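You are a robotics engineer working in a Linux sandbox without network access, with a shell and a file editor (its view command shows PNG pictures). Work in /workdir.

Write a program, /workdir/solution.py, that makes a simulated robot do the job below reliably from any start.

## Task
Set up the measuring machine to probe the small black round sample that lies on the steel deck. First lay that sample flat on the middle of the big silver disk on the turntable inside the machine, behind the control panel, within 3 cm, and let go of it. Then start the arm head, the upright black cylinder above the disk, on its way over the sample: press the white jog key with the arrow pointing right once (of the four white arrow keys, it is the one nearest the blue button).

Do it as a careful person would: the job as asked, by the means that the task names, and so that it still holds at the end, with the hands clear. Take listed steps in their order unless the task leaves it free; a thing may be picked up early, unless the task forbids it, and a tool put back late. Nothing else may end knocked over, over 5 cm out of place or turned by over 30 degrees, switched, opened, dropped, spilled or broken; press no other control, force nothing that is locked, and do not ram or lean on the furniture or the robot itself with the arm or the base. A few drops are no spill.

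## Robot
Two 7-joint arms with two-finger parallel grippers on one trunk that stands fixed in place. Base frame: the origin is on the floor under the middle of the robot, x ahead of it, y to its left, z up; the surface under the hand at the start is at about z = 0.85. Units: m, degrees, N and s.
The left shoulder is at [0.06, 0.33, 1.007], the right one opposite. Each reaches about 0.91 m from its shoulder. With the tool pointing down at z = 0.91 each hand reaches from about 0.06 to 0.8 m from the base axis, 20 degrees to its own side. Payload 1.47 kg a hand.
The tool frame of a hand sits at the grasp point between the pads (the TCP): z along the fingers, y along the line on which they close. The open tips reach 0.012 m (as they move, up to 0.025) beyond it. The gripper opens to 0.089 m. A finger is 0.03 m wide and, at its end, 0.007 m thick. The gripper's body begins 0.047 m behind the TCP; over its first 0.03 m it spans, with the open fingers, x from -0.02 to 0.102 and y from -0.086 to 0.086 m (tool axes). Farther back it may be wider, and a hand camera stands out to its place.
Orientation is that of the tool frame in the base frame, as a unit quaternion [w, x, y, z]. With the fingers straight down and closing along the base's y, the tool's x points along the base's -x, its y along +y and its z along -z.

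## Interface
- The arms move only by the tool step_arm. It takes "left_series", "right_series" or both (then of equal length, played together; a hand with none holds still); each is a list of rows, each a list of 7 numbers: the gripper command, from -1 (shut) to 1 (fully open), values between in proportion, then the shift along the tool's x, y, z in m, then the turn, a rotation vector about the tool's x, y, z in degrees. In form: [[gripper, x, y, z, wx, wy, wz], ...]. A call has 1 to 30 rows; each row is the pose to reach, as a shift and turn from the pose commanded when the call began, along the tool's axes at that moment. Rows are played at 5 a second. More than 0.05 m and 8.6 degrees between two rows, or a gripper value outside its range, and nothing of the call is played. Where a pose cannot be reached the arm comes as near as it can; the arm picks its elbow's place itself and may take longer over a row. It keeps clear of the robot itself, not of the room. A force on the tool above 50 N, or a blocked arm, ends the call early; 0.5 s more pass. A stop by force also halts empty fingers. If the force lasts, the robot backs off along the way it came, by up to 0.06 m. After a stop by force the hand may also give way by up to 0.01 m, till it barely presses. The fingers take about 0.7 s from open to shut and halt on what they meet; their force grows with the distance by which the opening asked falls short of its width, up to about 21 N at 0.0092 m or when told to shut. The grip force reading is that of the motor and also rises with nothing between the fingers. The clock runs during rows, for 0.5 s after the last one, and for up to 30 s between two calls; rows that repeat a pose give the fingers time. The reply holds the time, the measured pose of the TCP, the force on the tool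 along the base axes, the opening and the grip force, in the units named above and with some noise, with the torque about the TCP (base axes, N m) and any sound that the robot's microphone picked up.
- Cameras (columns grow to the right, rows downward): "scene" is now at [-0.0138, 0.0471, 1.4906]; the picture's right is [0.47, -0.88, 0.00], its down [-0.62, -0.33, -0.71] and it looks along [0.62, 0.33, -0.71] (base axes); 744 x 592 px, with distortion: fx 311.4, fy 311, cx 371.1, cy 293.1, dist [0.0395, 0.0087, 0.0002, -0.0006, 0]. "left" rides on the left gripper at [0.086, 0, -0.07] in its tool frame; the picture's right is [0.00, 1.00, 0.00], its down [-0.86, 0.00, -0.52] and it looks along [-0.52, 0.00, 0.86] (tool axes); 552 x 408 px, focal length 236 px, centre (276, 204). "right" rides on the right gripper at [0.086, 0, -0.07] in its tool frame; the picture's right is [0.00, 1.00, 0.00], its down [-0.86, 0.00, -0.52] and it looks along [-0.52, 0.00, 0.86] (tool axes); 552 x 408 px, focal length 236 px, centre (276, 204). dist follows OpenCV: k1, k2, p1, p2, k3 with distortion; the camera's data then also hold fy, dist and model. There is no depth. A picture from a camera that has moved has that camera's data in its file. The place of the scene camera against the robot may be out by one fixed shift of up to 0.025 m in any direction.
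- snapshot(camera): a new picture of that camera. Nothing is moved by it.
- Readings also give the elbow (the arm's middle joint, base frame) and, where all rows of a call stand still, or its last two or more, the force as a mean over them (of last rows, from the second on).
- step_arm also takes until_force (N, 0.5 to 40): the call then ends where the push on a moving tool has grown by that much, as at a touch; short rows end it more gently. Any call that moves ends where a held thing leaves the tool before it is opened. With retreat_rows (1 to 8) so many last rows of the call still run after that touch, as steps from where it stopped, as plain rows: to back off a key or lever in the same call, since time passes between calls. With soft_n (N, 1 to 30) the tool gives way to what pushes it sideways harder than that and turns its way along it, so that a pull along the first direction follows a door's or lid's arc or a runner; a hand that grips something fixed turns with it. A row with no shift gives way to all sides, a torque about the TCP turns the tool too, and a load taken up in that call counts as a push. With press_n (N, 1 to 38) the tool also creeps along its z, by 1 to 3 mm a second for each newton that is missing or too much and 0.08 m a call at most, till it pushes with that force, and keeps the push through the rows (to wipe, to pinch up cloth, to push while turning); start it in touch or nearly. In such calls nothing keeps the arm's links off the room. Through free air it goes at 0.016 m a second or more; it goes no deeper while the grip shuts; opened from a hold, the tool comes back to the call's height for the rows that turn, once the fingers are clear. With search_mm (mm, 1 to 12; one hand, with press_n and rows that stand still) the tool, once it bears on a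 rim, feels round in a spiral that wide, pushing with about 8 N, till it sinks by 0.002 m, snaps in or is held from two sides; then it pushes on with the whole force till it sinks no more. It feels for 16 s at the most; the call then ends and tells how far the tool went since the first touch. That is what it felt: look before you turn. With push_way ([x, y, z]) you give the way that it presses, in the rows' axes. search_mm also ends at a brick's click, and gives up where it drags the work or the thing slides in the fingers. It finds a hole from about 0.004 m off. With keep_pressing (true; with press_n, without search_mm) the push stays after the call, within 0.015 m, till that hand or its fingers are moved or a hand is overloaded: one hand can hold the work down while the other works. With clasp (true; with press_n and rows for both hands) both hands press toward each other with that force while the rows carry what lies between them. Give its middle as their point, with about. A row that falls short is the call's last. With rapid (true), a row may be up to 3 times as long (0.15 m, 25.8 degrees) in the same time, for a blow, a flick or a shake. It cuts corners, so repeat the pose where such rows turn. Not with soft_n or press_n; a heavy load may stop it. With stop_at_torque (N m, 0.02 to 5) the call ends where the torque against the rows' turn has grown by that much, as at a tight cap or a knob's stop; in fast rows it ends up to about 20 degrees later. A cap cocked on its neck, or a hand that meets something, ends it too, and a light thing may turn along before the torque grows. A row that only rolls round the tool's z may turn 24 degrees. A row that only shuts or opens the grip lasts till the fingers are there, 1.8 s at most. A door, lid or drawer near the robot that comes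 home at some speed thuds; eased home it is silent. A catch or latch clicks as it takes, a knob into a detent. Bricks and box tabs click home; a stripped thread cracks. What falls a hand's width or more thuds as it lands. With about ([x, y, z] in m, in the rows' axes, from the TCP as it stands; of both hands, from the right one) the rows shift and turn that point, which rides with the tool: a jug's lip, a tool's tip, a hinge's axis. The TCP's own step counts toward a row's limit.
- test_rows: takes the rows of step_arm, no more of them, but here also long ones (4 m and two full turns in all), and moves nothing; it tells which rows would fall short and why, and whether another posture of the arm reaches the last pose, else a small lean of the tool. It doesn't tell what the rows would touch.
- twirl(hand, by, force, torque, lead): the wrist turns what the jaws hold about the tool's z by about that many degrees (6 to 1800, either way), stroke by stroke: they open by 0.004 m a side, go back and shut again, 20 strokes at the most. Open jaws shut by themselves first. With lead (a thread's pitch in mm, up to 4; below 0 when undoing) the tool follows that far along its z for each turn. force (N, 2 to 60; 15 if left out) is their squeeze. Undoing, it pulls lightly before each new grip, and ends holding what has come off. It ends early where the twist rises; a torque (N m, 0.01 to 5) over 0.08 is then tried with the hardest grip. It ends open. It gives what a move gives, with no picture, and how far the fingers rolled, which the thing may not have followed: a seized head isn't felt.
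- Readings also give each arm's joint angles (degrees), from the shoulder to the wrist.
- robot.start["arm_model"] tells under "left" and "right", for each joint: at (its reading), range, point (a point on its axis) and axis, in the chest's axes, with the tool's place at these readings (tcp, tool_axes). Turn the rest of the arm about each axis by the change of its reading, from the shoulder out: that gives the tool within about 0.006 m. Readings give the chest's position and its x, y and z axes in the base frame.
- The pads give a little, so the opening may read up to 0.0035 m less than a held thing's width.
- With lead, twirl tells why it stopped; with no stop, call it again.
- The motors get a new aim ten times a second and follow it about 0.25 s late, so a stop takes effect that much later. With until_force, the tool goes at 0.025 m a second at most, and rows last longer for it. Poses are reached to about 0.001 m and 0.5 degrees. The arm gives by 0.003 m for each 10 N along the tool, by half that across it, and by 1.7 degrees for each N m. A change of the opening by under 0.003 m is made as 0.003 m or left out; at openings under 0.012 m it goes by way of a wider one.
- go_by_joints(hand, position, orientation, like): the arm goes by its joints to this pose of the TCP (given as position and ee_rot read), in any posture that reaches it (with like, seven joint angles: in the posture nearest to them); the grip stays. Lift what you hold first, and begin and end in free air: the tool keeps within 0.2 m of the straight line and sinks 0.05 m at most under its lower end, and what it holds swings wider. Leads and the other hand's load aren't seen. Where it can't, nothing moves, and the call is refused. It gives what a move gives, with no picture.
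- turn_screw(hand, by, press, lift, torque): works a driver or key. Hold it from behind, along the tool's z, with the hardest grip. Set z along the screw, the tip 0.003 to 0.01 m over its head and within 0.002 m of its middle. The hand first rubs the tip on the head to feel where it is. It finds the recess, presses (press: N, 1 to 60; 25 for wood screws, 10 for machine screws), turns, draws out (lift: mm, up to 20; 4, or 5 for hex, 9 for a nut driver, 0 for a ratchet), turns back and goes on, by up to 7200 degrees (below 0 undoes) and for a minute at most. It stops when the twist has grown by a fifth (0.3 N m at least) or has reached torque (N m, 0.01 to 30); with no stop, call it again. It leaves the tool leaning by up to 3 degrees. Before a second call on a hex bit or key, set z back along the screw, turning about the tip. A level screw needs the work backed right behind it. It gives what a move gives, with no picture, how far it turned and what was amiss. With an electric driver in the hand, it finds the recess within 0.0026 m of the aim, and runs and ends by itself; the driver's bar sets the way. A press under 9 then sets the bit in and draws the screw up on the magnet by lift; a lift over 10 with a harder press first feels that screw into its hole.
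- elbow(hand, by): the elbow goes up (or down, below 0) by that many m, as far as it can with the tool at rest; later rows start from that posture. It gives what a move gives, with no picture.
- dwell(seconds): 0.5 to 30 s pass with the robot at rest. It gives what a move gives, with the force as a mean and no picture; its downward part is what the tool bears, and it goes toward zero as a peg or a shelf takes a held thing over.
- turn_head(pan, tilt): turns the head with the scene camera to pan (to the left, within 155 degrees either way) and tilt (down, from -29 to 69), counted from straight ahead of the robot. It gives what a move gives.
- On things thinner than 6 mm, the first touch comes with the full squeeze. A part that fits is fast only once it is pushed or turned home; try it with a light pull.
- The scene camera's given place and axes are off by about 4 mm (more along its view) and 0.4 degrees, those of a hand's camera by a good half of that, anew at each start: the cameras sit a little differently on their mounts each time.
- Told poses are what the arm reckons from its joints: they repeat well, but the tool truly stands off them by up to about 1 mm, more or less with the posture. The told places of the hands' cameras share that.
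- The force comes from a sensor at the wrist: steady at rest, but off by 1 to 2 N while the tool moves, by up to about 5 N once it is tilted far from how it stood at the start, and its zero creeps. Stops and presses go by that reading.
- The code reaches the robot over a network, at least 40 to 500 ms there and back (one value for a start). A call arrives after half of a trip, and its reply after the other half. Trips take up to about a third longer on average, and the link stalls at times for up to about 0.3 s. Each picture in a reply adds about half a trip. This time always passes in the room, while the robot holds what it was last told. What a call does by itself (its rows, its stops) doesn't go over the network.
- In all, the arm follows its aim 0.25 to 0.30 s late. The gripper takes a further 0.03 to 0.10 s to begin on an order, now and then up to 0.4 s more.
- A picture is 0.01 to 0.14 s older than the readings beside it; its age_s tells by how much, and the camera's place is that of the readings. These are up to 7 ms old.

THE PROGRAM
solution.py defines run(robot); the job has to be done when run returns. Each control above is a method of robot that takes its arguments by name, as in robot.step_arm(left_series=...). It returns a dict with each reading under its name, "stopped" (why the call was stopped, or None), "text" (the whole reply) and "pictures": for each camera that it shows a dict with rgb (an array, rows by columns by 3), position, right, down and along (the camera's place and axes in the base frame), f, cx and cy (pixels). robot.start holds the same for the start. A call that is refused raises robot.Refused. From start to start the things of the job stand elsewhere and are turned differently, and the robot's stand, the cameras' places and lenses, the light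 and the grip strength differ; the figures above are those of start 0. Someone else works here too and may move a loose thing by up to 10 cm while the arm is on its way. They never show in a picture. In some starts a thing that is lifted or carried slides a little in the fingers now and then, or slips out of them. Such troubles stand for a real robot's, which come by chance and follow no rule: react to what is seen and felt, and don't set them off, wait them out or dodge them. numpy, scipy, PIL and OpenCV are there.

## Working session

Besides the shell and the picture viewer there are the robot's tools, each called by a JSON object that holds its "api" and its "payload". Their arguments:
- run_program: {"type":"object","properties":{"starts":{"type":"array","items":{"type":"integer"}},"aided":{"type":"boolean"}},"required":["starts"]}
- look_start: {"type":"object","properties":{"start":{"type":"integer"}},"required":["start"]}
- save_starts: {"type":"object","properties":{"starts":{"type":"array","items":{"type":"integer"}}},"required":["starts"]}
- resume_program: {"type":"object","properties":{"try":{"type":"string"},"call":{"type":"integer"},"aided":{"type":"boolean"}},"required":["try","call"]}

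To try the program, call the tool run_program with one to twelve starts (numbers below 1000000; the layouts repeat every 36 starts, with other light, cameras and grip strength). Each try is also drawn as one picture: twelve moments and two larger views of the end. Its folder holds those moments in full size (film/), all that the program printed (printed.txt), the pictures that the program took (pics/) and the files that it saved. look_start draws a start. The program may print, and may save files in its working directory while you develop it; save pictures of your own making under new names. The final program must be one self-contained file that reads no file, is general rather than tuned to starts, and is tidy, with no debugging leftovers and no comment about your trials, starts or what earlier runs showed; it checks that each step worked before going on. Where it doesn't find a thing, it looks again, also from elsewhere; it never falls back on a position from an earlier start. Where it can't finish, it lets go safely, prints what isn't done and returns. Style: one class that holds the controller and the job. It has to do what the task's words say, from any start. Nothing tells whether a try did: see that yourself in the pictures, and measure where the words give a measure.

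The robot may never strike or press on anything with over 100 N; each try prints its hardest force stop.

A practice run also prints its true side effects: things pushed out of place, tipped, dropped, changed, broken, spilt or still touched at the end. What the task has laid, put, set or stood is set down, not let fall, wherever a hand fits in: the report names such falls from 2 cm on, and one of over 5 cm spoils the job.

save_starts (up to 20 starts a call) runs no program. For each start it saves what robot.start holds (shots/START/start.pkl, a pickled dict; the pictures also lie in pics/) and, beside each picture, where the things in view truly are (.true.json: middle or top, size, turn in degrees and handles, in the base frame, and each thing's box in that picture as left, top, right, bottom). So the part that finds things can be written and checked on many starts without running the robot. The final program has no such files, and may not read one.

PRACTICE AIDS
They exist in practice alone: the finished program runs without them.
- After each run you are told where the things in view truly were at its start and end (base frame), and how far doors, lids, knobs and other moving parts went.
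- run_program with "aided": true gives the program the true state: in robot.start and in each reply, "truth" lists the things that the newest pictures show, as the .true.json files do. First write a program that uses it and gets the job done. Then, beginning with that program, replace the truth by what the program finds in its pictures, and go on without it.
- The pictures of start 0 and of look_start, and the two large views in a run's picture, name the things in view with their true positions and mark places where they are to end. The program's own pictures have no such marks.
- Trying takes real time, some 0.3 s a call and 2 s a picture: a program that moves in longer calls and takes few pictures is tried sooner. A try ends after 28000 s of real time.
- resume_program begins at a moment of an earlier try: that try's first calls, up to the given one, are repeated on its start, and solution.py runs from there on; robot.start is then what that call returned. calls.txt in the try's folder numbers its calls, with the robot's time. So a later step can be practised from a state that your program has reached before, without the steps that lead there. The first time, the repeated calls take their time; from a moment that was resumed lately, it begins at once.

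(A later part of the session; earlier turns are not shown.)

View /tmp/a.png

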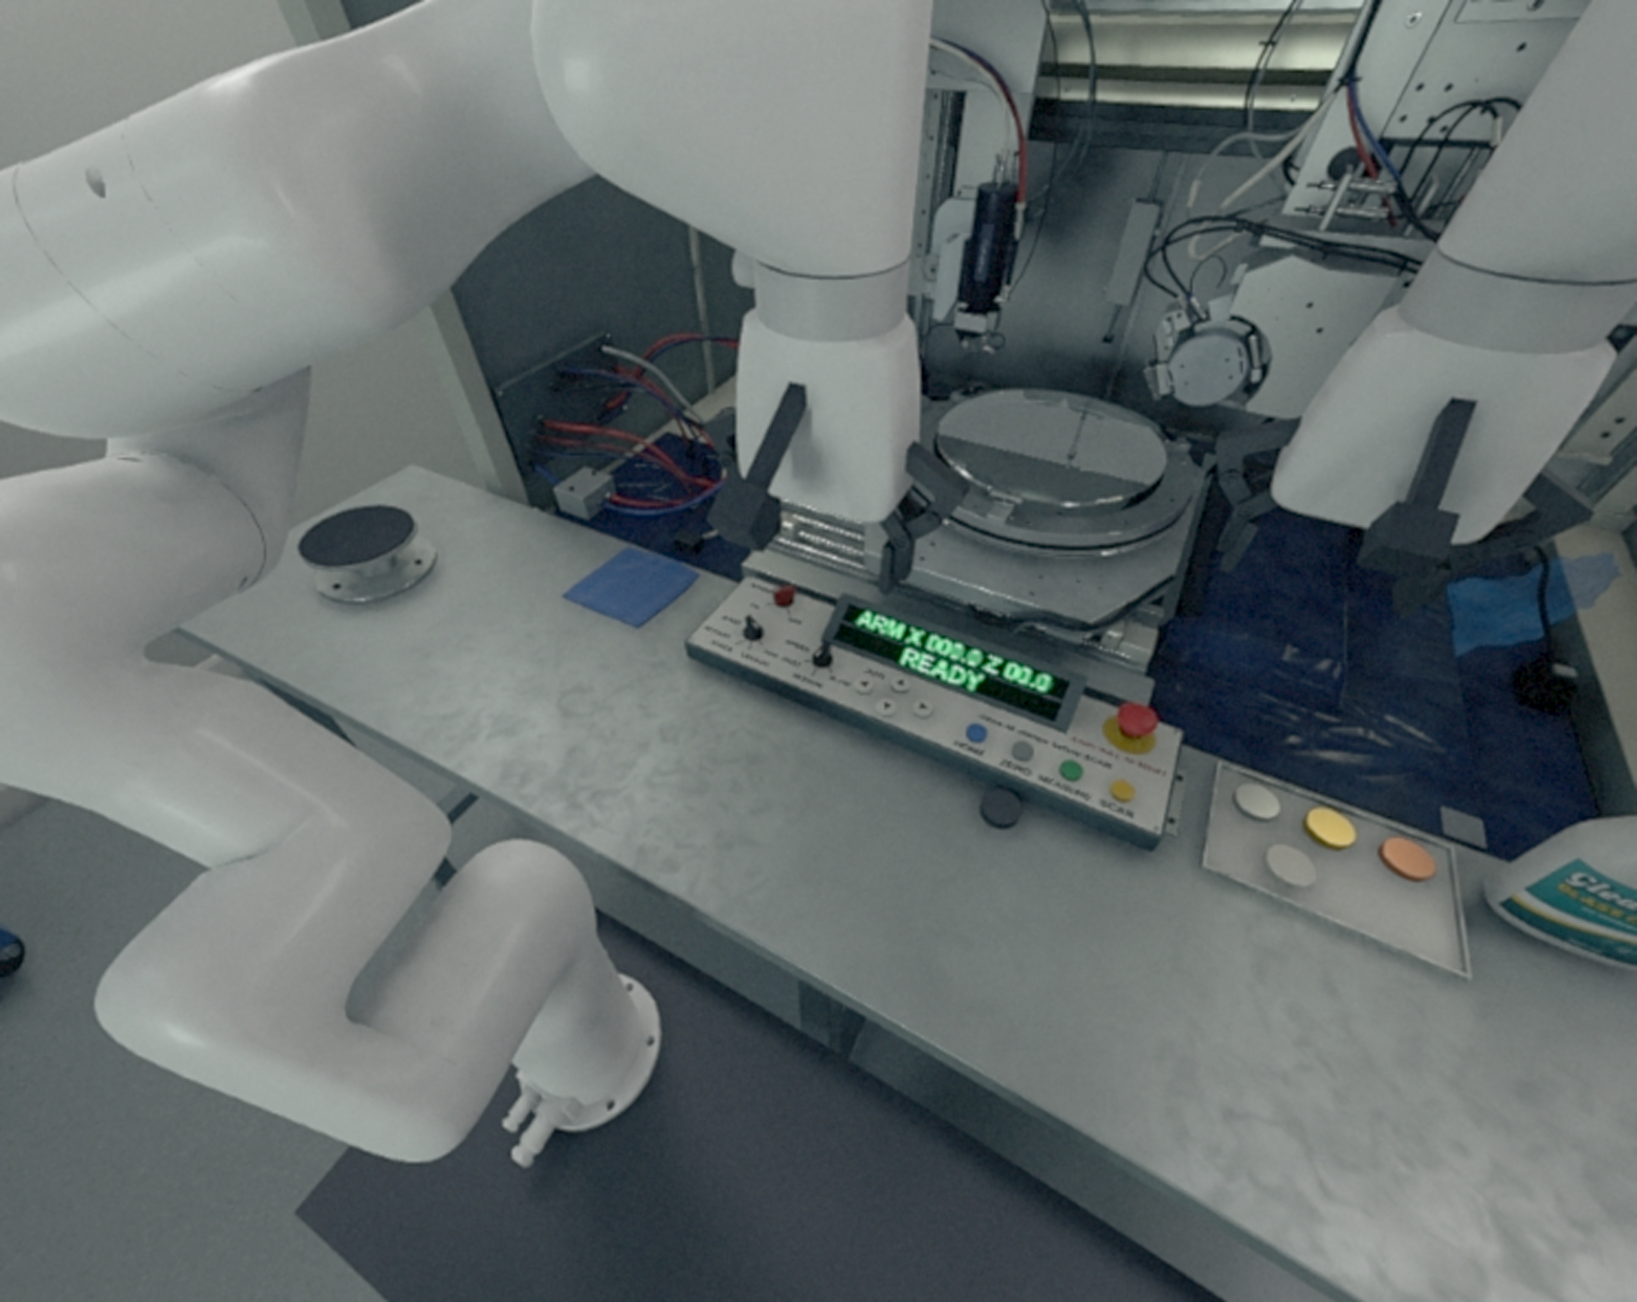

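View /tmp/m0.png

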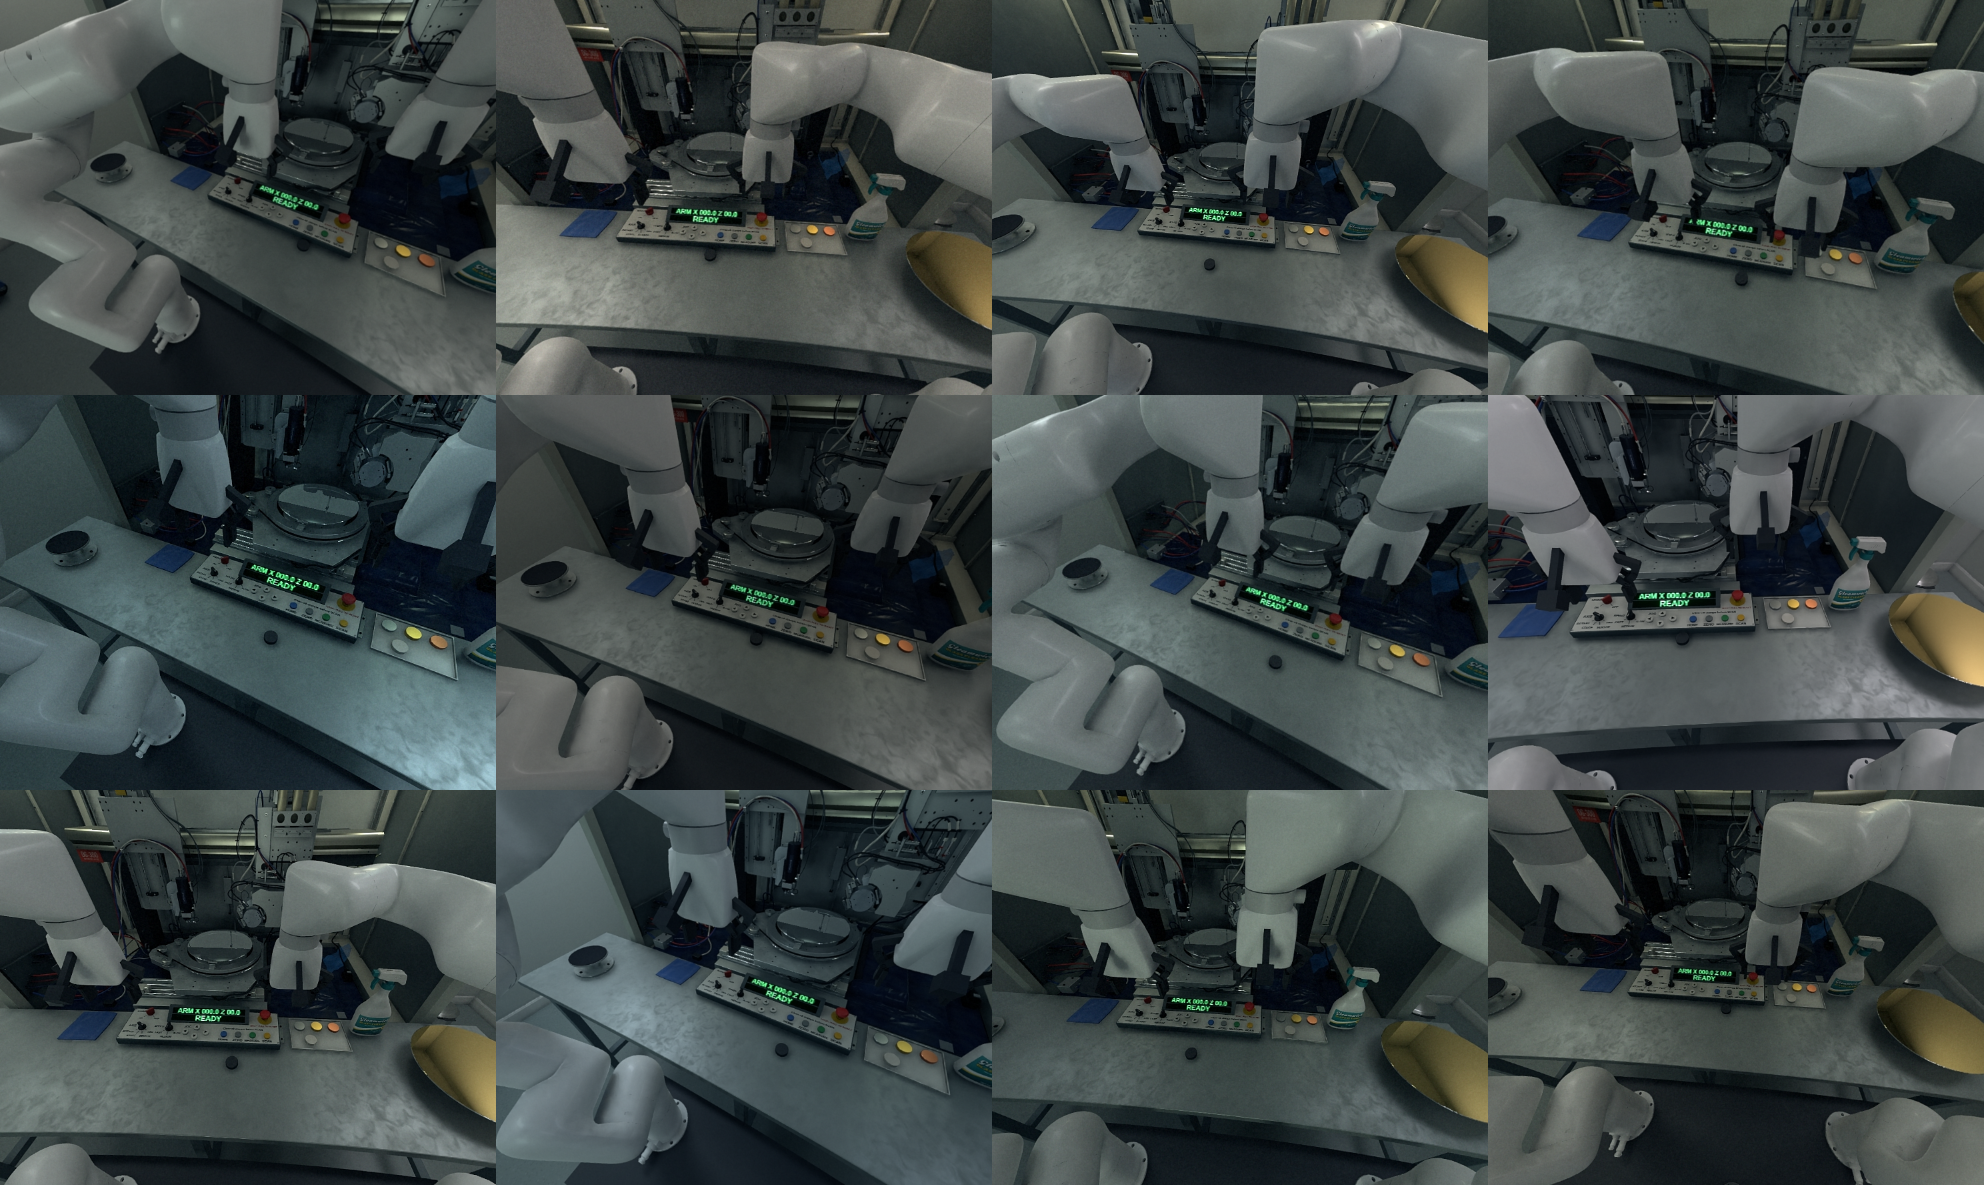

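```bash
cd /workdir; mkdir -p dev; cat > dev/kin.py <<'E'
import numpy as np,pickle
from scipy.spatial.transform import Rotation as Ro
from scipy.optimize import least_squares
d=pickle.load(open('/workdir/shots/0/start.pkl','rb'))
class Arm:
    def __init__(s,m,chest=np.array([0,0,1.0071])):
        s.at=np.array(m['at']);s.rng=np.array(m['range']);s.P=np.array(m['point'])+chest;s.A=np.array(m['axis']);s.A/=np.linalg.norm(s.A,axis=1)[:,None]
        s.tcp=np.array(m['tcp'])+chest;s.R=np.array(m['tool_axes']).T
    def fk(s,q):
        R=np.eye(3);t=np.zeros(3);pts=[]
        Rs=Ro.from_rotvec(s.A*np.radians(q-s.at)[:,None]).as_matrix()
        for i in range(7):
            pts.append(R@s.P[i]+t)
            t=t+R@(s.P[i]-Rs[i]@s.P[i]);R=R@Rs[i]
        return R@s.tcp+t,R@s.R,np.array(pts)
    def ik(s,p,R,q0,w=1e-5):
        def f(q):
            a,B,_=s.fk(q)
            return np.r_[a-p,0.2*Ro.from_matrix(B@R.T).as_rotvec(),w*(q-q0)]
        r=least_squares(f,np.clip(q0,s.rng[:,0]+3,s.rng[:,1]-3),bounds=(s.rng[:,0]+2,s.rng[:,1]-2),max_nfev=100)
        return r.x,np.linalg.norm(r.fun[:6])
L=Arm(d['arm_model']['left']);Rr=Arm(d['arm_model']['right'])
def tool(tilt,yaw,up=True):
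    t=np.radians(tilt)
    z=np.array([np.sin(t),0,-np.cos(t)]);x=np.array([np.cos(t),0,np.sin(t)])*(1 if up else -1)
    return Ro.from_euler('z',yaw,degrees=True).as_matrix()@np.c_[x,np.cross(z,x),z]
E
cat > dev/k1.py <<'E'
from kin import *
np.set_printoptions(precision=3,suppress=True,linewidth=200)
print(L.fk(np.zeros(7)))
q0=np.array([10,30,0,60,0,60,0.])
for tilt in [30,35,40,45,50,55,60]:
  for yaw in [-10]:
    for p in [(0.9,0.182,1.015),(0.9,0.182,1.06)]:
        best=min((L.ik(np.array(p),tool(tilt,yaw),q0+np.random.randn(7)*15) for _ in range(3)),key=lambda r:r[1])
        print(tilt,yaw,p,best[0].round(0),round(best[1],4),L.fk(best[0])[2][[3,5]].ravel())
for tilt in [45,55]:
  for yaw in [0,-30,-60,-90]:
    for p in [(0.32,0.06,0.868),(0.32,0.21,0.868),(0.41,0.06,0.868),(0.41,0.21,0.868)]:
        best=min((L.ik(np.array(p),tool(tilt,yaw),np.array([60,0,0,120,0,30,0.])+np.random.randn(7)*15) for _ in range(3)),key=lambda r:r[1])
        print(tilt,yaw,p,best[0].round(0),round(best[1],4),L.fk(best[0])[2][[3,5]].ravel())
E
cd dev; python3 k1.py; cd ..; python3 -c "
import cv2,numpy as np
ims=[cv2.imread(f'shots/{s}/pics/000_{c}.png') for s,c in [(7,'left'),(7,'right'),(22,'left'),(8,'right')]]
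im=np.vstack([np.hstack(ims[:2]),np.hstack(ims[2:])])
cv2.imwrite('/tmp/a.png',cv2.resize((255*(im/255.)**0.7).astype('uint8'),None,fx=1.7,fy=1.7,interpolation=cv2.INTER_CUBIC))
"
```

```text
(array([-0.041,  0.33 ,  1.889]), array([[-1., -0., -0.],
       [ 0., -1., -0.],
       [-0., -0.,  1.]]), array([[ 0.06 ,  0.33 ,  1.007],
       [ 0.06 ,  0.33 ,  1.007],
       [ 0.06 ,  0.33 ,  1.3  ],
       [ 0.112,  0.33 ,  1.3  ],
       [ 0.035,  0.33 ,  1.643],
       [ 0.035,  0.33 ,  1.643],
       [-0.041,  0.33 ,  1.74 ]]))
30 -10 (0.9, 0.182, 1.015) [10. 66. -0. 23.  0. 56. -0.] 0.0274 [0.344 0.28  1.08  0.679 0.221 1.167]
30 -10 (0.9, 0.182, 1.06) [10. 62. -0. 23.  0. 57. -0.] 0.036 [0.34  0.281 1.097 0.669 0.223 1.202]
35 -10 (0.9, 0.182, 1.015) [10. 66. -0. 23.  0. 53. -0.] 0.0151 [0.345 0.28  1.077 0.681 0.221 1.16 ]
35 -10 (0.9, 0.182, 1.06) [10. 63. -0. 23.  0. 54. -0.] 0.0236 [0.34  0.281 1.094 0.671 0.222 1.196]
40 -10 (0.9, 0.182, 1.015) [10. 67. -0. 23.  0. 50. -0.] 0.0031 [0.346 0.28  1.074 0.683 0.22  1.152]
40 -10 (0.9, 0.182, 1.06) [10. 64.  0. 23. -0. 51. -0.] 0.0114 [0.341 0.28  1.091 0.673 0.222 1.189]
45 -10 (0.9, 0.182, 1.015) [ 9. 57.  3. 44. -4. 34.  1.] 0.0 [0.33  0.286 1.124 0.676 0.224 1.136]
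45 -10 (0.9, 0.182, 1.06) [11. 62. -4. 27.  5. 46. -1.] 0.0 [0.339 0.279 1.099 0.675 0.22  1.181]
50 -10 (0.9, 0.182, 1.015) [13. 53. -5. 54.  7. 23. -4.] 0.0 [0.319 0.276 1.142 0.665 0.218 1.115]
50 -10 (0.9, 0.182, 1.06) [12. 52. -4. 48.  5. 30. -2.] 0.0 [0.319 0.279 1.144 0.665 0.22  1.16 ]
55 -10 (0.9, 0.182, 1.015) [ 8. 51.  3. 61. -6. 13.  4.] 0.0 [0.318 0.291 1.151 0.659 0.229 1.094]
55 -10 (0.9, 0.182, 1.06) [  1.  51.  16.  56. -24.  21.  13.] 0.0 [0.318 0.312 1.154 0.662 0.241 1.141]
60 -10 (0.9, 0.182, 1.015) [ 8. 51.  2. 65. -6.  4.  4.] 0.0 [0.316 0.29  1.153 0.653 0.231 1.073]
60 -10 (0.9, 0.182, 1.06) [ 17.  49. -11.  61.  21.  11. -13.] 0.0 [0.306 0.264 1.161 0.65  0.208 1.119]
45 0 (0.32, 0.06, 0.868) [ 53. -16.   8. 159. -76.  37. 125.] 0.0 [0.037 0.349 1.303 0.176 0.123 1.073]
45 0 (0.32, 0.21, 0.868) [ 63. -49. -32. 179. -90.  47. 105.] 0.019 [-0.002  0.513  1.233  0.174  0.262  1.063]
45 0 (0.41, 0.06, 0.868) [ 37.  -5.   8. 149. -88.  29. 124.] 0.0 [0.077 0.308 1.303 0.265 0.123 1.072]
45 0 (0.41, 0.21, 0.868) [  52.  -26.  -36.  165. -112.   26.  117.] 0.0 [0.028 0.421 1.289 0.26  0.278 1.067]
45 -30 (0.32, 0.06, 0.868) [  85.  -28.  -44.  165. -116.   26.  115.] 0.0 [0.088 0.435 1.284 0.223 0.196 1.065]
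45 -30 (0.32, 0.21, 0.868) [  34.  -45.  -52.  179. -128.    2.   79.] 0.0 [-0.07   0.466  1.238  0.197  0.367  1.032]
45 -30 (0.41, 0.06, 0.868) [ 47.   1.   2. 164.  26. -31. -10.] 0.0 [0.098 0.287 1.299 0.207 0.163 0.989]
45 -30 (0.41, 0.21, 0.868) [ 46. -15. -43. 178. -22. -29.  -6.] 0.0 [0.059 0.383 1.3   0.208 0.317 0.989]
45 -60 (0.32, 0.06, 0.868) [ 54.  -9. -32. 174. -45. -32.   9.] 0.0 [0.083 0.346 1.303 0.216 0.263 0.989]
45 -60 (0.32, 0.21, 0.868) [ -34.  -58.   42.  179.   89.   71. -115.] 0.0032 [-0.108  0.174  1.197  0.189  0.308  1.067]
45 -60 (0.41, 0.06, 0.868) [115. -27. -88. 163.  -4. -18. -38.] 0.0 [0.163 0.428 1.269 0.261 0.224 1.   ]
45 -60 (0.41, 0.21, 0.868) [  99.  -20. -116.  149. -114.  -29.   40.] 0.0 [0.126 0.441 1.275 0.344 0.421 1.001]
45 -90 (0.32, 0.06, 0.868) [ 97. -42. -73. 167.   7.   8. -75.] 0.0 [0.132 0.509 1.234 0.246 0.248 1.029]
45 -90 (0.32, 0.21, 0.868) [ 53. -50. -68. 169.  -1.  38. -92.] 0.0 [-0.029  0.53   1.209  0.244  0.382  1.045]
45 -90 (0.41, 0.06, 0.868) [  20.   -1.    4.  144.   73.   43. -126.] 0.0 [0.103 0.311 1.301 0.348 0.203 1.074]
45 -90 (0.41, 0.21, 0.868) [  39.   -7.  -42.  148.   53.   54. -131.] 0.0 [0.083 0.356 1.303 0.353 0.349 1.078]
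55 0 (0.32, 0.06, 0.868) [ 56. -12.  12. 160. -86.  47. 139.] 0.0 [0.044 0.335 1.304 0.151 0.11  1.057]
55 0 (0.32, 0.21, 0.868) [  -3.  -58.   43.  179. -114.   -5.  155.] 0.0 [-0.168  0.282  1.193  0.158  0.242  1.066]
55 0 (0.41, 0.06, 0.868) [  77.   -4.  -26.  151. -102.   42.  139.] 0.0 [0.089 0.309 1.303 0.241 0.11  1.057]
55 0 (0.41, 0.21, 0.868) [ 60.   7. -12. 174.  47. -55.   2.] 0.0 [0.112 0.26  1.291 0.164 0.213 0.947]
55 -30 (0.32, 0.06, 0.868) [  91.  -30.  -47.  169. -132.   38.  131.] 0.0 [0.101 0.445 1.278 0.198 0.197 1.05 ]
55 -30 (0.32, 0.21, 0.868) [  39.  -51.  -51.  179. -168.    7.  123.] 0.0001 [-0.075  0.49   1.219  0.197  0.354  1.044]
55 -30 (0.41, 0.06, 0.868) [ 64.  11. -17. 167.  15. -51.   3.] 0.0 [0.12  0.242 1.285 0.199 0.186 0.947]
55 -30 (0.41, 0.21, 0.868) [ 28.   6. -28. 178. -31. -59.   1.] 0.0 [0.141 0.316 1.293 0.198 0.334 0.947]
55 -60 (0.32, 0.06, 0.868) [ -13.  -46.   67.  171.  134.   49. -115.] 0.0 [-0.123  0.24   1.224  0.168  0.185  1.036]
55 -60 (0.32, 0.21, 0.868) [ -29.  -41.   27.  179.   90.   65. -131.] 0.0097 [-0.066  0.232  1.258  0.197  0.338  1.051]
55 -60 (0.41, 0.06, 0.868) [ 125.  -33. -106.  165.  -19.  -34.  -36.] 0.0 [0.201 0.443 1.243 0.253 0.243 0.959]
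55 -60 (0.41, 0.21, 0.868) [ 71. -55. -92. 171. -23.  -0. -63.] 0.0 [0.032 0.575 1.174 0.24  0.368 0.982]
55 -90 (0.32, 0.06, 0.868) [100. -58. -95. 168. -30.   4. -60.] 0.0 [0.154 0.567 1.16  0.254 0.284 0.978]
55 -90 (0.32, 0.21, 0.868) [  55.  -50.  -76.  168.   10.   40. -107.] 0.0 [-0.023  0.535  1.206  0.247  0.4    1.028]
55 -90 (0.41, 0.06, 0.868) [109. -63. -99. 151. -30.  14. -61.] 0.0 [0.196 0.564 1.13  0.344 0.283 0.979]
55 -90 (0.41, 0.21, 0.868) [ 80. -66. -94. 151. -19.  39. -83.] 0.0 [0.063 0.604 1.123 0.335 0.418 1.002]
```

View /tmp/a.png

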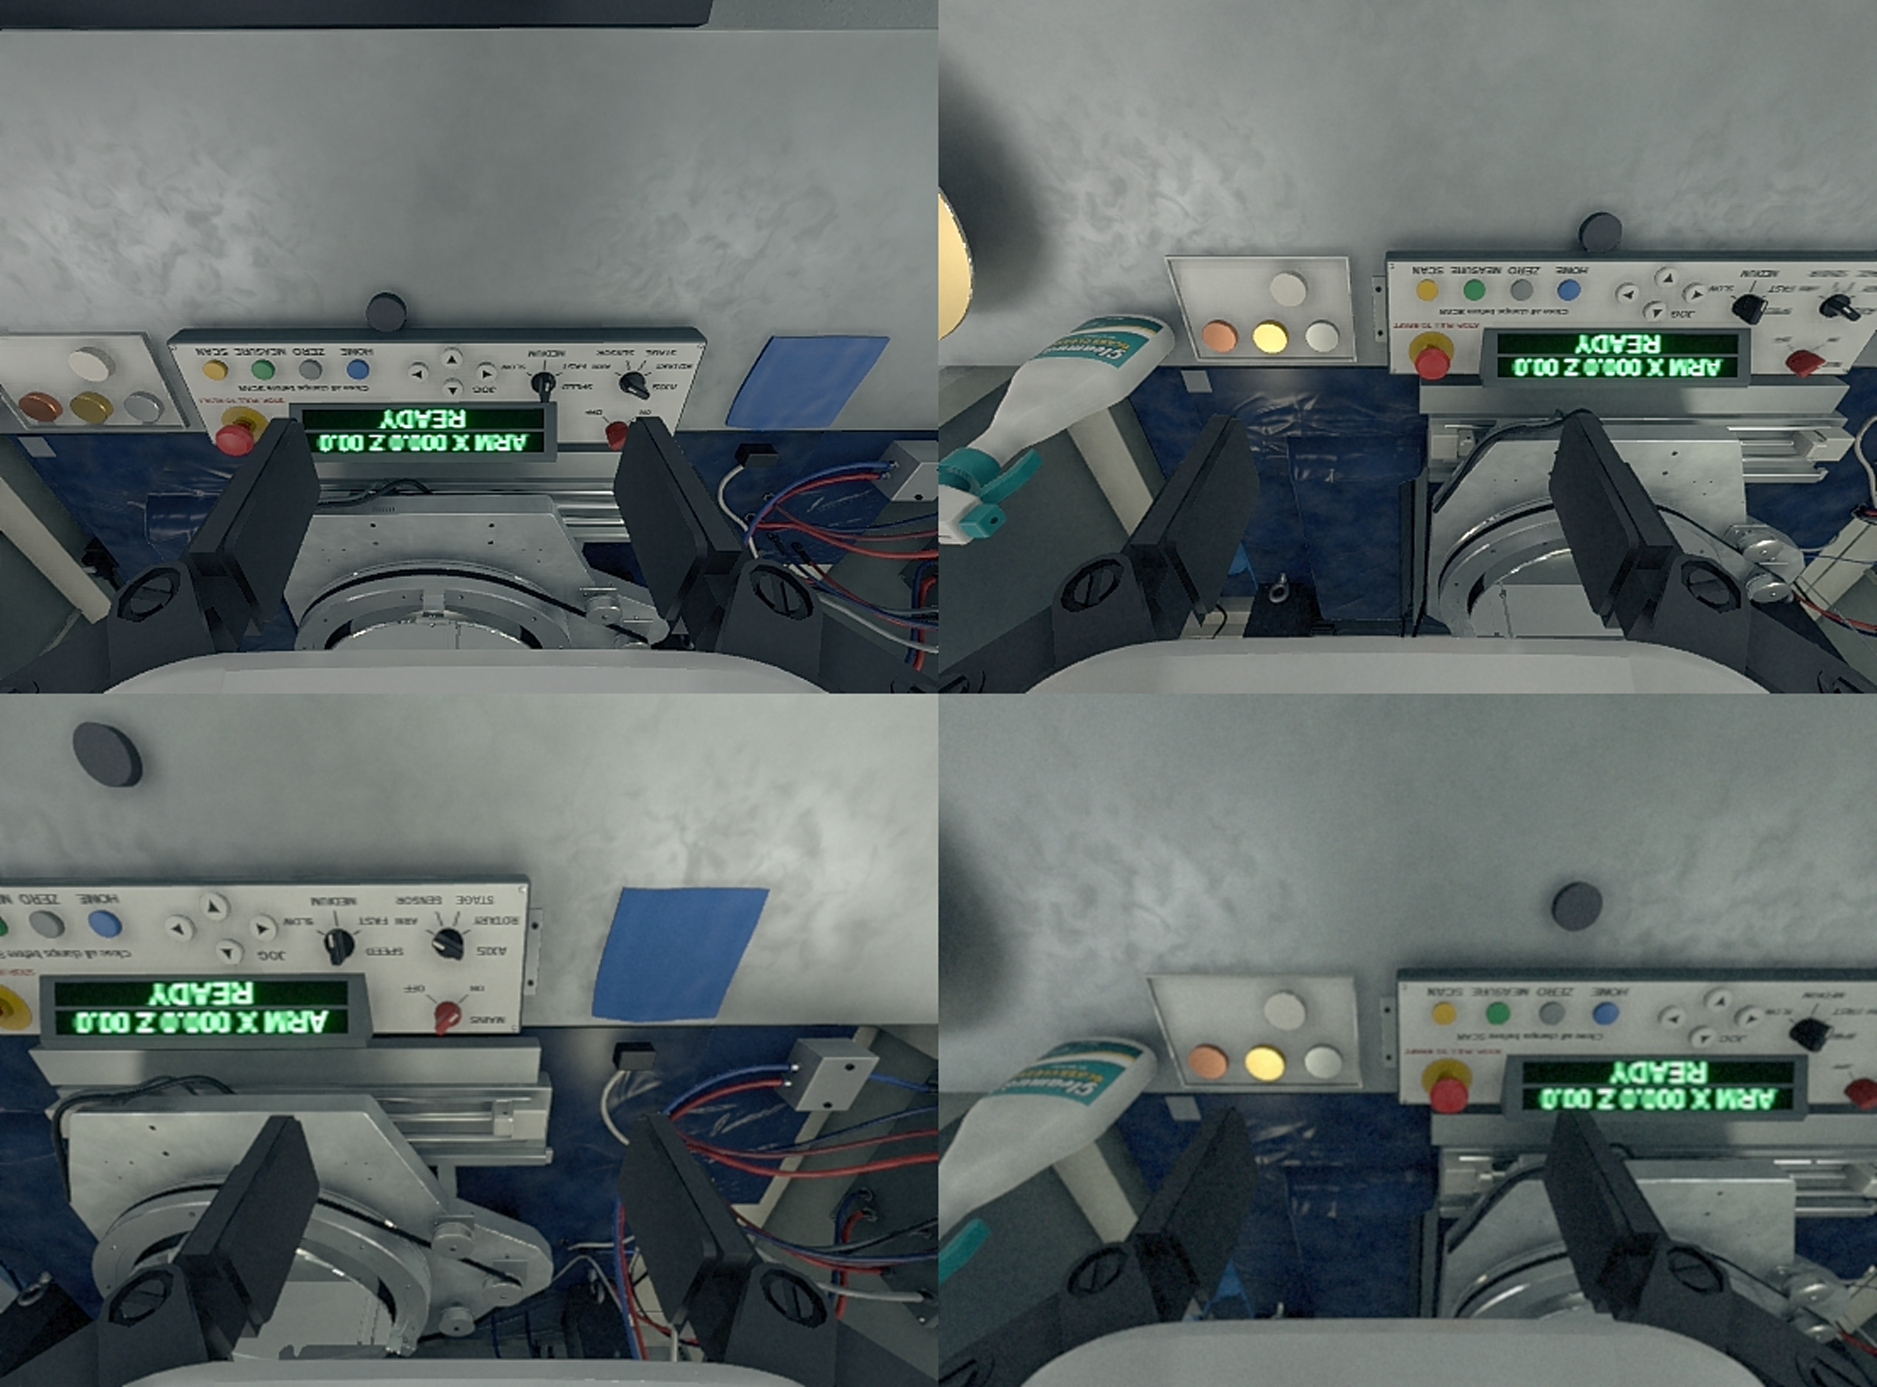

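```bash
cd /workdir; cat > dev/base.py <<'E'
import numpy as np,pickle
from scipy.spatial.transform import Rotation as Ro
np.set_printoptions(precision=4,suppress=True,linewidth=200)
def tool(tilt,yaw,up=True):
    t=np.radians(tilt)
    z=np.array([np.sin(t),0,-np.cos(t)]);x=np.array([np.cos(t),0,np.sin(t)])*(1 if up else -1)
    return Ro.from_euler('z',yaw,degrees=True).as_matrix()@np.c_[x,np.cross(z,x),z]
class B:
    def __init__(s,robot):
        s.r=robot;s.st=dict(robot.start);s.g={'left':1,'right':1};s.shots={}
    def up(s,o):
        s.st.update(o);return o
    def pose(s,h):
        q=s.st[h+'_ee_rot'];return np.array(s.st[h+'_position']),Ro.from_quat([*q[1:],q[0]]).as_matrix()
    def rows(s,h,p,R,step=0.035,ang=7):
        p0,R0=s.pose(h)
        d=R0.T@(np.array(p)-p0);w=Ro.from_matrix(R0.T@R).as_rotvec(degrees=True)
        n=max(1,int(np.ceil(max(np.linalg.norm(d)/step,np.linalg.norm(w)/ang))))
        return [[s.g[h],*(d*k/n).tolist(),*(w*k/n).tolist()] for k in range(1,n+1)]
    def move(s,h,p,R=None,step=0.035,**kw):
        if R is None:R=s.pose(h)[1]
        while True:
            rows=s.rows(h,p,R,step)
            o=s.up(s.r.step_arm(**{h+'_series':rows[:30]},**kw))
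            if len(rows)<=30 or o['stopped']:break
        print('move',h,np.array(p),'->',o[h+'_position'],o[h+'_joint angles'],o[h+'_force'],o['stopped'],'t',o['time_s'],list(o.get('pictures',{})))
        return o
    def joints(s,h,p,R,like=None):
        q=Ro.from_matrix(R).as_quat()
        kw={} if like is None else {'like':list(map(float,like))}
        try:
            o=s.up(s.r.go_by_joints(hand=h,position=list(map(float,p)),orientation=[float(q[3]),*map(float,q[:3])],**kw))
        except s.r.Refused as e:
            print('REFUSED',p,e);return None
        print('joints',h,np.array(p),'->',o[h+'_position'],o[h+'_joint angles'],o[h+'_force'],o['stopped'],'t',o['time_s'])
        return o
    def snap(s,c,name):
        o=s.r.snapshot(camera=c);s.shots[name]=o['pictures'][c];pickle.dump(s.shots,open('shots.pkl','wb'));return o
E
cat > dev/e1.py <<'E'
def run(robot):
    b=B(robot)
    o=b.move('right',(0.30,-0.33,1.27));print(o['text'])
    o=b.joints('left',(0.5,0.45,1.2),tool(45,0),like=[-15,0,0,110,0,20,0]);print(o['text'])
    o=robot.turn_head(pan=10,tilt=30);print(o['text'],o.keys())
    print(b.snap('scene','s0')['text'])
    b.move('left',(0.58,0.4,1.15),tool(90,-10));b.snap('left','l0')
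    b.move('left',(0.6,0.2,1.15),tool(90,0));b.snap('left','l1')
    b.move('left',(0.6,0.0,1.15),tool(90,0));b.snap('left','l2')
    b.move('left',(0.6,0.2,1.25),tool(90,0));b.snap('left','l3')
    b.move('left',(0.65,0.2,1.05),tool(90,0));b.snap('left','l4')
    b.move('left',(0.70,0.2,1.15),tool(70,0));b.snap('left','l5')
    b.move('left',(0.72,0.2,1.15),tool(55,0));b.snap('left','l6')
    for t in [40,45,50]:
        print(robot.test_rows(left_series=b.rows('left',(0.9,0.182,1.02),tool(t,-10)))['text'])
    b.move('left',(0.5,0.15,1.1),tool(45,-20));b.snap('left','l7')
    b.move('left',(0.42,0.05,1.0),tool(45,-38));b.snap('left','l8');b.snap('scene','s1')
    for p in [(0.41,0.06),(0.37,0.0),(0.35,0.06),(0.32,0.06),(0.41,0.14),(0.35,0.14),(0.41,0.21),(0.32,0.21)]:
        for yaw in [0,-30,-50,-70,-90]:
            print(p,yaw,robot.test_rows(left_series=b.rows('left',(*p,0.868),tool(45,yaw)))['text'])
E
cat dev/base.py dev/e1.py > solution.py
```

```text
(no output)
```

{"api": "run_program", "payload": {"starts": [0]}}

```text
start 0: the program ran to its end; ended at 30 s after 66 calls; force stops 0; side effects: none; picture: runs/003_start0/film.png
truly, at the start (base frame, m): graphite sample middle [0.409, 0.065, 0.857], turned 125.0 degrees; middle of the circular disk top [0.9, 0.182, 0.998], turned -90.0 degrees; jog right key middle [0.472, 0.178, 0.885], slid to -0.0 (shut 0.0, open 0.002); emergency stop middle [0.547, -0.028, 0.905], slid to -0.0 (shut 0.0, open 0.006); scan key middle [0.468, -0.035, 0.885], slid to -0.0 (shut 0.0, open 0.002); measure key middle [0.468, 0.015, 0.885], slid to -0.0 (shut 0.0, open 0.002); spray bottle trigger middle [0.54, -0.353, 1.075], turned to -0.0 degrees (shut 0.0, open 20.0); zero key middle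 [0.468, 0.065, 0.885], slid to -0.0 (shut 0.0, open 0.002); jog down key middle [0.454, 0.214, 0.885], slid to -0.0 (shut 0.0, open 0.002); jog left key middle [0.472, 0.25, 0.885], slid to -0.0 (shut 0.0, open 0.002); alumina sample middle [0.477, -0.189, 0.859], turned -90.0 degrees; jog up key middle [0.493, 0.214, 0.885], slid to -0.0 (shut 0.0, open 0.002); steel sample middle [0.539, -0.158, 0.858], turned -90.0 degrees; home key middle [0.468, 0.115, 0.885], slid to -0.0 (shut 0.0, open 0.002); speed dial middle [0.487, 0.312, 0.89], turned to 60.0 degrees (shut 0.0, open 120.0); brass sample middle [0.539, -0.22, 0.859], turned -90.0 degrees
truly, at the end (base frame, m): graphite sample middle [0.409, 0.065, 0.857], turned 125.0 degrees; middle of the circular disk top [0.9, 0.182, 0.998], turned -90.0 degrees; jog right key middle [0.472, 0.178, 0.885], slid to -0.0 (shut 0.0, open 0.002); zero key middle [0.468, 0.065, 0.885], slid to -0.0 (shut 0.0, open 0.002); measure key middle [0.468, 0.015, 0.885], slid to -0.0 (shut 0.0, open 0.002); home key middle [0.468, 0.115, 0.885], slid to -0.0 (shut 0.0, open 0.002); scan key middle [0.468, -0.035, 0.885], slid to -0.0 (shut 0.0, open 0.002); emergency stop middle [0.547, -0.028, 0.905], slid to -0.0 (shut 0.0, open 0.006); jog up key middle [0.493, 0.214, 0.885], slid to -0.0 (shut 0.0, open 0.002); jog left key middle [0.472, 0.25, 0.885], slid to -0.0 (shut 0.0, open 0.002); steel sample middle [0.539, -0.158, 0.858], turned -90.0 degrees; alumina sample middle [0.477, -0.189, 0.859], turned -90.0 degrees; spray bottle trigger middle [0.54, -0.353, 1.075], turned to -0.0 degrees (shut 0.0, open 20.0); sample tray middle [0.508, -0.22, 0.854], turned -90.0 degrees; brass sample middle [0.539, -0.22, 0.859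], turned -90.0 degrees; front disk clamp middle [0.738, 0.189, 1.002], turned to 0.0 degrees (shut 0.0, open 90.0)
truly, parts that move: jog right key slides from 0 (shut) to 2 (open) mm: -0 at the start, -0 to -0 on the way, -0 at the end; emergency stop slides from 0 (shut) to 6 (open) mm: -0 at the start, -0 to -0 on the way, -0 at the end; scan key slides from 0 (shut) to 2 (open) mm: -0 at the start, -0 to -0 on the way, -0 at the end; measure key slides from 0 (shut) to 2 (open) mm: -0 at the start, -0 to -0 on the way, -0 at the end; spray bottle trigger turns from 0 (shut) to 20 (open) degrees: -0 at the start, -0 to -0 on the way, -0 at the end; zero key slides from 0 (shut) to 2 (open) mm: -0 at the start, -0 to -0 on the way, -0 at the end; jog down key slides from 0 (shut) to 2 (open) mm: -0 at the start, -0 to -0 on the way, -0 at the end; jog left key slides from 0 (shut) to 2 (open) mm: -0 at the start, -0 to -0 on the way, -0 at the end
8, 96.8, -48.2, -102.4] [-0.2, -0.1, -0.1] None t 25.9 []
(0.41, 0.06) 0 every row is in reach
(0.41, 0.06) -30 every row is in reach
(0.41, 0.06) -50 every row is in reach
(0.41, 0.06) -70 every row is in reach
(0.41, 0.06) -90 left hand would fall short: row 8 (row 8: joint 7 at its end (1 is at the shoulder); short by 0.015 m and 6.0 degrees; another posture of the arm reaches the last pose)
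(0.37, 0.0) 0 every row is in reach
(0.37, 0.0) -30 every row is in reach
(0.37, 0.0) -50 every row is in reach
(0.37, 0.0) -70 every row is in reach
(0.37, 0.0) -90 every row is in reach
(0.35, 0.06) 0 every row is in reach
(0.35, 0.06) -30 every row is in reach
(0.35, 0.06) -50 every row is in reach
(0.35, 0.06) -70 every row is in reach
(0.35, 0.06) -90 every row is in reach
(0.32, 0.06) 0 every row is in reach
(0.32, 0.06) -30 every row is in reach
(0.32, 0.06) -50 every row is in reach
(0.32, 0.06) -70 every row is in reach
(0.32, 0.06) -90 every row is in reach
(0.41, 0.14) 0 every row is in reach
(0.41, 0.14) -30 every row is in reach
(0.41, 0.14) -50 every row is in reach
(0.41, 0.14) -70 every row is in reach
(0.41, 0.14) -90 left hand would fall short: row 7, 8 (row 7: joint 7 at its end (1 is at the shoulder); short by 0.015 m and 5.0 degrees; another posture of the arm reaches the last pose)
(0.35, 0.14) 0 every row is in reach
(0.35, 0.14) -30 every row is in reach
(0.35, 0.14) -50 every row is in reach
(0.35, 0.14) -70 every row is in reach
(0.35, 0.14) -90 left hand would fall short: row 8 (row 8: joint 2, 7 at its end (1 is at the shoulder); short by 0.019 m and 6.0 degrees; another posture of the arm reaches the last pose)
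(0.41, 0.21) 0 every row is in reach
(0.41, 0.21) -30 every row is in reach
(0.41, 0.21) -50 every row is in reach
(0.41, 0.21) -70 left hand would fall short: row 6 (row 6: joint 7 at its end (1 is at the shoulder); short by 0.009 m and 1.0 degrees; another posture of the arm reaches the last pose)
(0.41, 0.21) -90 left hand would fall short: row 6, 7, 8 (row 6: joint 2, 7 at its end (1 is at the shoulder); short by 0.006 m and 2.0 degrees; another posture of the arm reaches the last pose)
(0.32, 0.21) 0 every row is in reach
(0.32, 0.21) -30 every row is in reach
(0.32, 0.21) -50 every row is in reach
(0.32, 0.21) -70 every row is in reach
(0.32, 0.21) -90 left hand would fall short: row 7, 8 (row 7: joint 2, 7 at its end (1 is at the shoulder); short by 0.014 m and 3.0 degrees; another posture of the arm reaches the last pose)
```

```bash
cd /workdir; ls runs/003_start0 runs/003_start0/pics; head -120 runs/003_start0/printed.txt | cut -c1-260
```

```text
runs/003_start0:
calls.txt
film
film.png
pics
printed.txt
shots.pkl
solution.py

runs/003_start0/pics:
000_left.json
000_left.png
000_right.json
000_right.png
000_scene.json
000_scene.png
005_scene.json
005_scene.png
007_left.json
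007_left.png
009_left.json
009_left.png
012_left.json
012_left.png
014_left.json
014_left.png
017_left.json
017_left.png
019_left.json
019_left.png
021_left.json
021_left.png
027_left.json
027_left.png
029_left.json
029_left.png
030_scene.json
030_scene.png
move right [ 0.3  -0.33  1.27] -> [0.2996, -0.3296, 1.2699] [19.4, -31.0, -9.5, 91.9, -5.4, 118.6, -171.4] [-0.4, 0.1, -0.1] None t 2.6 []
time_s: 2.6
left_position: [0.3225, 0.2223, 1.1933]
left_ee_rot: [0.0, 0.0, 1.0, 0.0]
left_force: [0.0, 0.1, 0.2]
left_ft_torque: [-0.01, 0.01, 0.0]
left_finger_gap: 0.0887
left_gripper_force: 0.0
left_joint angles: [79.4, -40.8, -29.7, 106.5, -20.0, 109.2, -130.9]
left_elbow: [0.0571, 0.4891, 1.259]
right_position: [0.2996, -0.3296, 1.2699]
right_ee_rot: [0.0, 0.0, 1.0, 0.001]
right_force: [-0.4, 0.1, -0.1]
right_ft_torque: [-0.01, -0.05, 0.0]
right_finger_gap: 0.0887
right_gripper_force: 0.1
right_joint angles: [19.4, -31.0, -9.5, 91.9, -5.4, 118.6, -171.4]
right_elbow: [-0.038, -0.3741, 1.2851]
right joints allow a turn about the tool's z of: [360.0, -80.0]
chest position: [0.0, -0.0001, 1.0071]
chest axes: [[1.0, 0.0, 0.0], [0.0, 1.0, 0.0], [0.0, 0.0, 1.0]]
head pan, tilt: [28.1, 45.0]
joints left [0.5  0.45 1.2 ] -> [0.5002, 0.45, 1.2002] [-21.2, -32.7, 0.6, 127.8, 21.5, 43.7, -30.5] [-0.4, -0.5, -0.5] None t 5.4
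time_s: 5.4
left_position: [0.5002, 0.45, 1.2002]
left_ee_rot: [0.0, 0.924, 0.001, 0.383]
left_force: [-0.4, -0.5, -0.5]
left_ft_torque: [0.05, -0.07, 0.05]
left_finger_gap: 0.0887
left_gripper_force: 0.1
left_joint angles: [-21.2, -32.7, 0.6, 127.8, 21.5, 43.7, -30.5]
left_elbow: [-0.0461, 0.2881, 1.2818]
right_position: [0.2996, -0.3296, 1.2699]
right_ee_rot: [-0.001, 0.0, 1.0, 0.0]
right_force: [0.3, -0.3, -0.2]
right_ft_torque: [0.04, 0.04, 0.0]
right_finger_gap: 0.0887
right_gripper_force: 0.1
right_joint angles: [19.3, -30.9, -9.4, 91.8, -5.5, 118.7, -171.4]
right_elbow: [-0.037, -0.3731, 1.2848]
chest position: [0.0, -0.0002, 1.0071]
chest axes: [[1.0, 0.0, 0.0], [0.0, 1.0, 0.0001], [0.0, -0.0001, 1.0]]
head pan, tilt: [28.1, 45.0]
time_s: 6.7
left_position: [0.5002, 0.4499, 1.2003]
left_ee_rot: [0.001, 0.924, 0.0, 0.382]
left_force: [0.0, -0.1, -0.2]
left_ft_torque: [0.02, -0.03, 0.02]
left_finger_gap: 0.0887
left_gripper_force: 0.0
left_joint angles: [-21.1, -32.6, 0.5, 127.7, 21.5, 43.9, -30.5]
left_elbow: [-0.0459, 0.289, 1.282]
right_position: [0.2996, -0.3295, 1.2699]
right_ee_rot: [-0.001, 0.0, 1.0, 0.0]
right_force: [0.2, -0.2, -0.1]
right_ft_torque: [0.03, 0.03, 0.01]
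right_finger_gap: 0.0887
right_gripper_force: 0.0
right_joint angles: [19.3, -30.9, -9.4, 91.8, -5.5, 118.7, -171.4]
right_elbow: [-0.037, -0.3731, 1.2848]
chest position: [0.0, -0.0001, 1.0071]
chest axes: [[1.0, 0.0, 0.0], [0.0, 1.0, 0.0], [0.0, 0.0, 1.0]]
head pan, tilt: [9.9, 29.9] dict_keys(['stopped', 'text', 'time_s', 'left_position', 'left_ee_rot', 'left_force', 'left_ft_torque', 'left_finger_gap', 'left_gripper_force', 'left_joint angles', 'left_elbow', 'right_position', 'right_ee_rot', 'right_force', 'ri
taken
move left [0.58 0.4  1.15] -> [0.5797, 0.401, 1.1505] [79.3, -68.8, -64.8, 149.2, 25.0, -42.0, -80.7] [-0.1, -0.2, 0.1] None t 9.7 []
move left [0.6  0.2  1.15] -> [0.5996, 0.1997, 1.1495] [132.4, -46.9, -82.4, 133.6, 34.1, -81.7, -66.2] [-0.1, -0.4, -0.4] None t 11.7 []
move left [0.6  0.   1.15] -> [0.6009, 0.0239, 1.1499] [175.4, -58.8, -93.5, 103.0, 30.7, -94.6, -80.5] [-0.1, -0.2, 0.2] None t 14.6 []
move left [0.6  0.2  1.25] -> [0.5992, 0.1982, 1.2501] [125.0, -39.0, -68.4, 122.3, 48.9, -71.5, -76.8] [-0.2, -0.3, 0.2] None t 16.5 []
move left [0.65 0.2  1.05] -> [0.6505, 0.2021, 1.0488] [145.0, -55.2, -105.1, 128.4, 17.9, -83.9, -58.4] [0.1, 0.6, 0.2] None t 18.6 []
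move left [0.7  0.2  1.15] -> [0.7001, 0.1997, 1.1505] [145.2, -39.8, -92.9, 98.8, 68.0, -57.6, -92.6] [0.3, -0.1, -0.1] None t 20.2 []
move left [0.72 0.2  1.15] -> [0.7196, 0.2, 1.1498] [164.5, -47.3, -98.2, 61.3, 90.2, -66.5, -128.3] [-0.2, -0.1, 0.0] None t 21.6 []
left hand would fall short: row 2, 3, 4, 5, 6, 7 (row 2: joint 1 at its end (1 is at the shoulder); short by 0.027 m and 2.0 degrees; no clear posture reaches the last pose from here; it does with the tool turned by [-5.0, -30.0, 0.0] degrees about the base ax
left hand would fall short: row 2, 3, 4, 5, 6, 7 (row 2: joint 1 at its end (1 is at the shoulder); short by 0.02 m and 1.0 degrees; another posture of the arm reaches the last pose)
left hand would fall short: row 2, 3, 4, 5, 6, 7 (row 2: joint 1 at its end (1 is at the shoulder); short by 0.011 m and 1.0 degrees; another posture of the arm reaches the last pose)
move left [0.5  0.15 1.1 ] -> [0.5008, 0.1499, 1.0997] [122.6, -41.6, -58.8, 116.8, 106.0, -63.4, -116.7] [0.0, 0.1, -0.2] None t 24.1 []
move left [0.42 0.05 1.  ] -> [0.419, 0.0493, 1.0] [127.7, -38.9, -59.6, 137.8, 96.8, -48.2, -102.4] [-0.2, -0.1, -0.1] None t 25.9 []
(0.41, 0.06) 0 every row is in reach
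(0.41, 0.06) -30 every row is in reach
(0.41, 0.06) -50 every row is in reach
(0.41, 0.06) -70 every row is in reach
(0.41, 0.06) -90 left hand would fall short: row 8 (row 8: joint 7 at its end (1 is at the shoulder); short by 0.015 m and 6.0 degrees; another posture of the arm reaches the last pose)
(0.37, 0.0) 0 every row is in reach
(0.37, 0.0) -30 every row is in reach
(0.37, 0.0) -50 every row is in reach
(0.37, 0.0) -70 every row is in reach
(0.37, 0.0) -90 every row is in reach
(0.35, 0.06) 0 every row is in reach
(0.35, 0.06) -30 every row is in reach
(0.35, 0.06) -50 every row is in reach
(0.35, 0.06) -70 every row is in reach
(0.35, 0.06) -90 every row is in reach
(0.32, 0.06) 0 every row is in reach
(0.32, 0.06) -30 every row is in reach
(0.32, 0.06) -50 every row is in reach
(0.32, 0.06) -70 every row is in reach
(0.32, 0.06) -90 every row is in reach
(0.41, 0.14) 0 every row is in reach
(0.41, 0.14) -30 every row is in reach
(0.41, 0.14) -50 every row is in reach
(0.41, 0.14) -70 every row is in reach
(0.41, 0.14) -90 left hand would fall short: row 7, 8 (row 7: joint 7 at its end (1 is at the shoulder); short by 0.015 m and 5.0 degrees; another posture of the arm reaches the last pose)
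(0.35, 0.14) 0 every row is in reach
(0.35, 0.14) -30 every row is in reach
(0.35, 0.14) -50 every row is in reach
(0.35, 0.14) -70 every row is in reach
(0.35, 0.14) -90 left hand would fall short: row 8 (row 8: joint 2, 7 at its end (1 is at the shoulder); short by 0.019 m and 6.0 degrees; another posture of the arm reaches the last pose)
(0.41, 0.21) 0 every row is in reach
(0.41, 0.21) -30 every row is in reach
(0.41, 0.21) -50 every row is in reach
(0.41, 0.21) -70 left hand would fall short: row 6 (row 6: joint 7 at its end (1 is at the shoulder); short by 0.009 m and 1.0 degrees; another posture of the arm reaches the last pose)
(0.41, 0.21) -90 left hand would fall short: row 6, 7, 8 (row 6: joint 2, 7 at its end (1 is at the shoulder); short by 0.006 m and 2.0 degrees; another posture of the arm reaches the last pose)
(0.32, 0.21) 0 every row is in reach
(0.32, 0.21) -30 every row is in reach
(0.32, 0.21) -50 every row is in reach
(0.32, 0.21) -70 every row is in reach
(0.32, 0.21) -90 left hand would fall short: row 7, 8 (row 7: joint 2, 7 at its end (1 is at the shoulder); short by 0.014 m and 3.0 degrees; another posture of the arm reaches the last pose)
```

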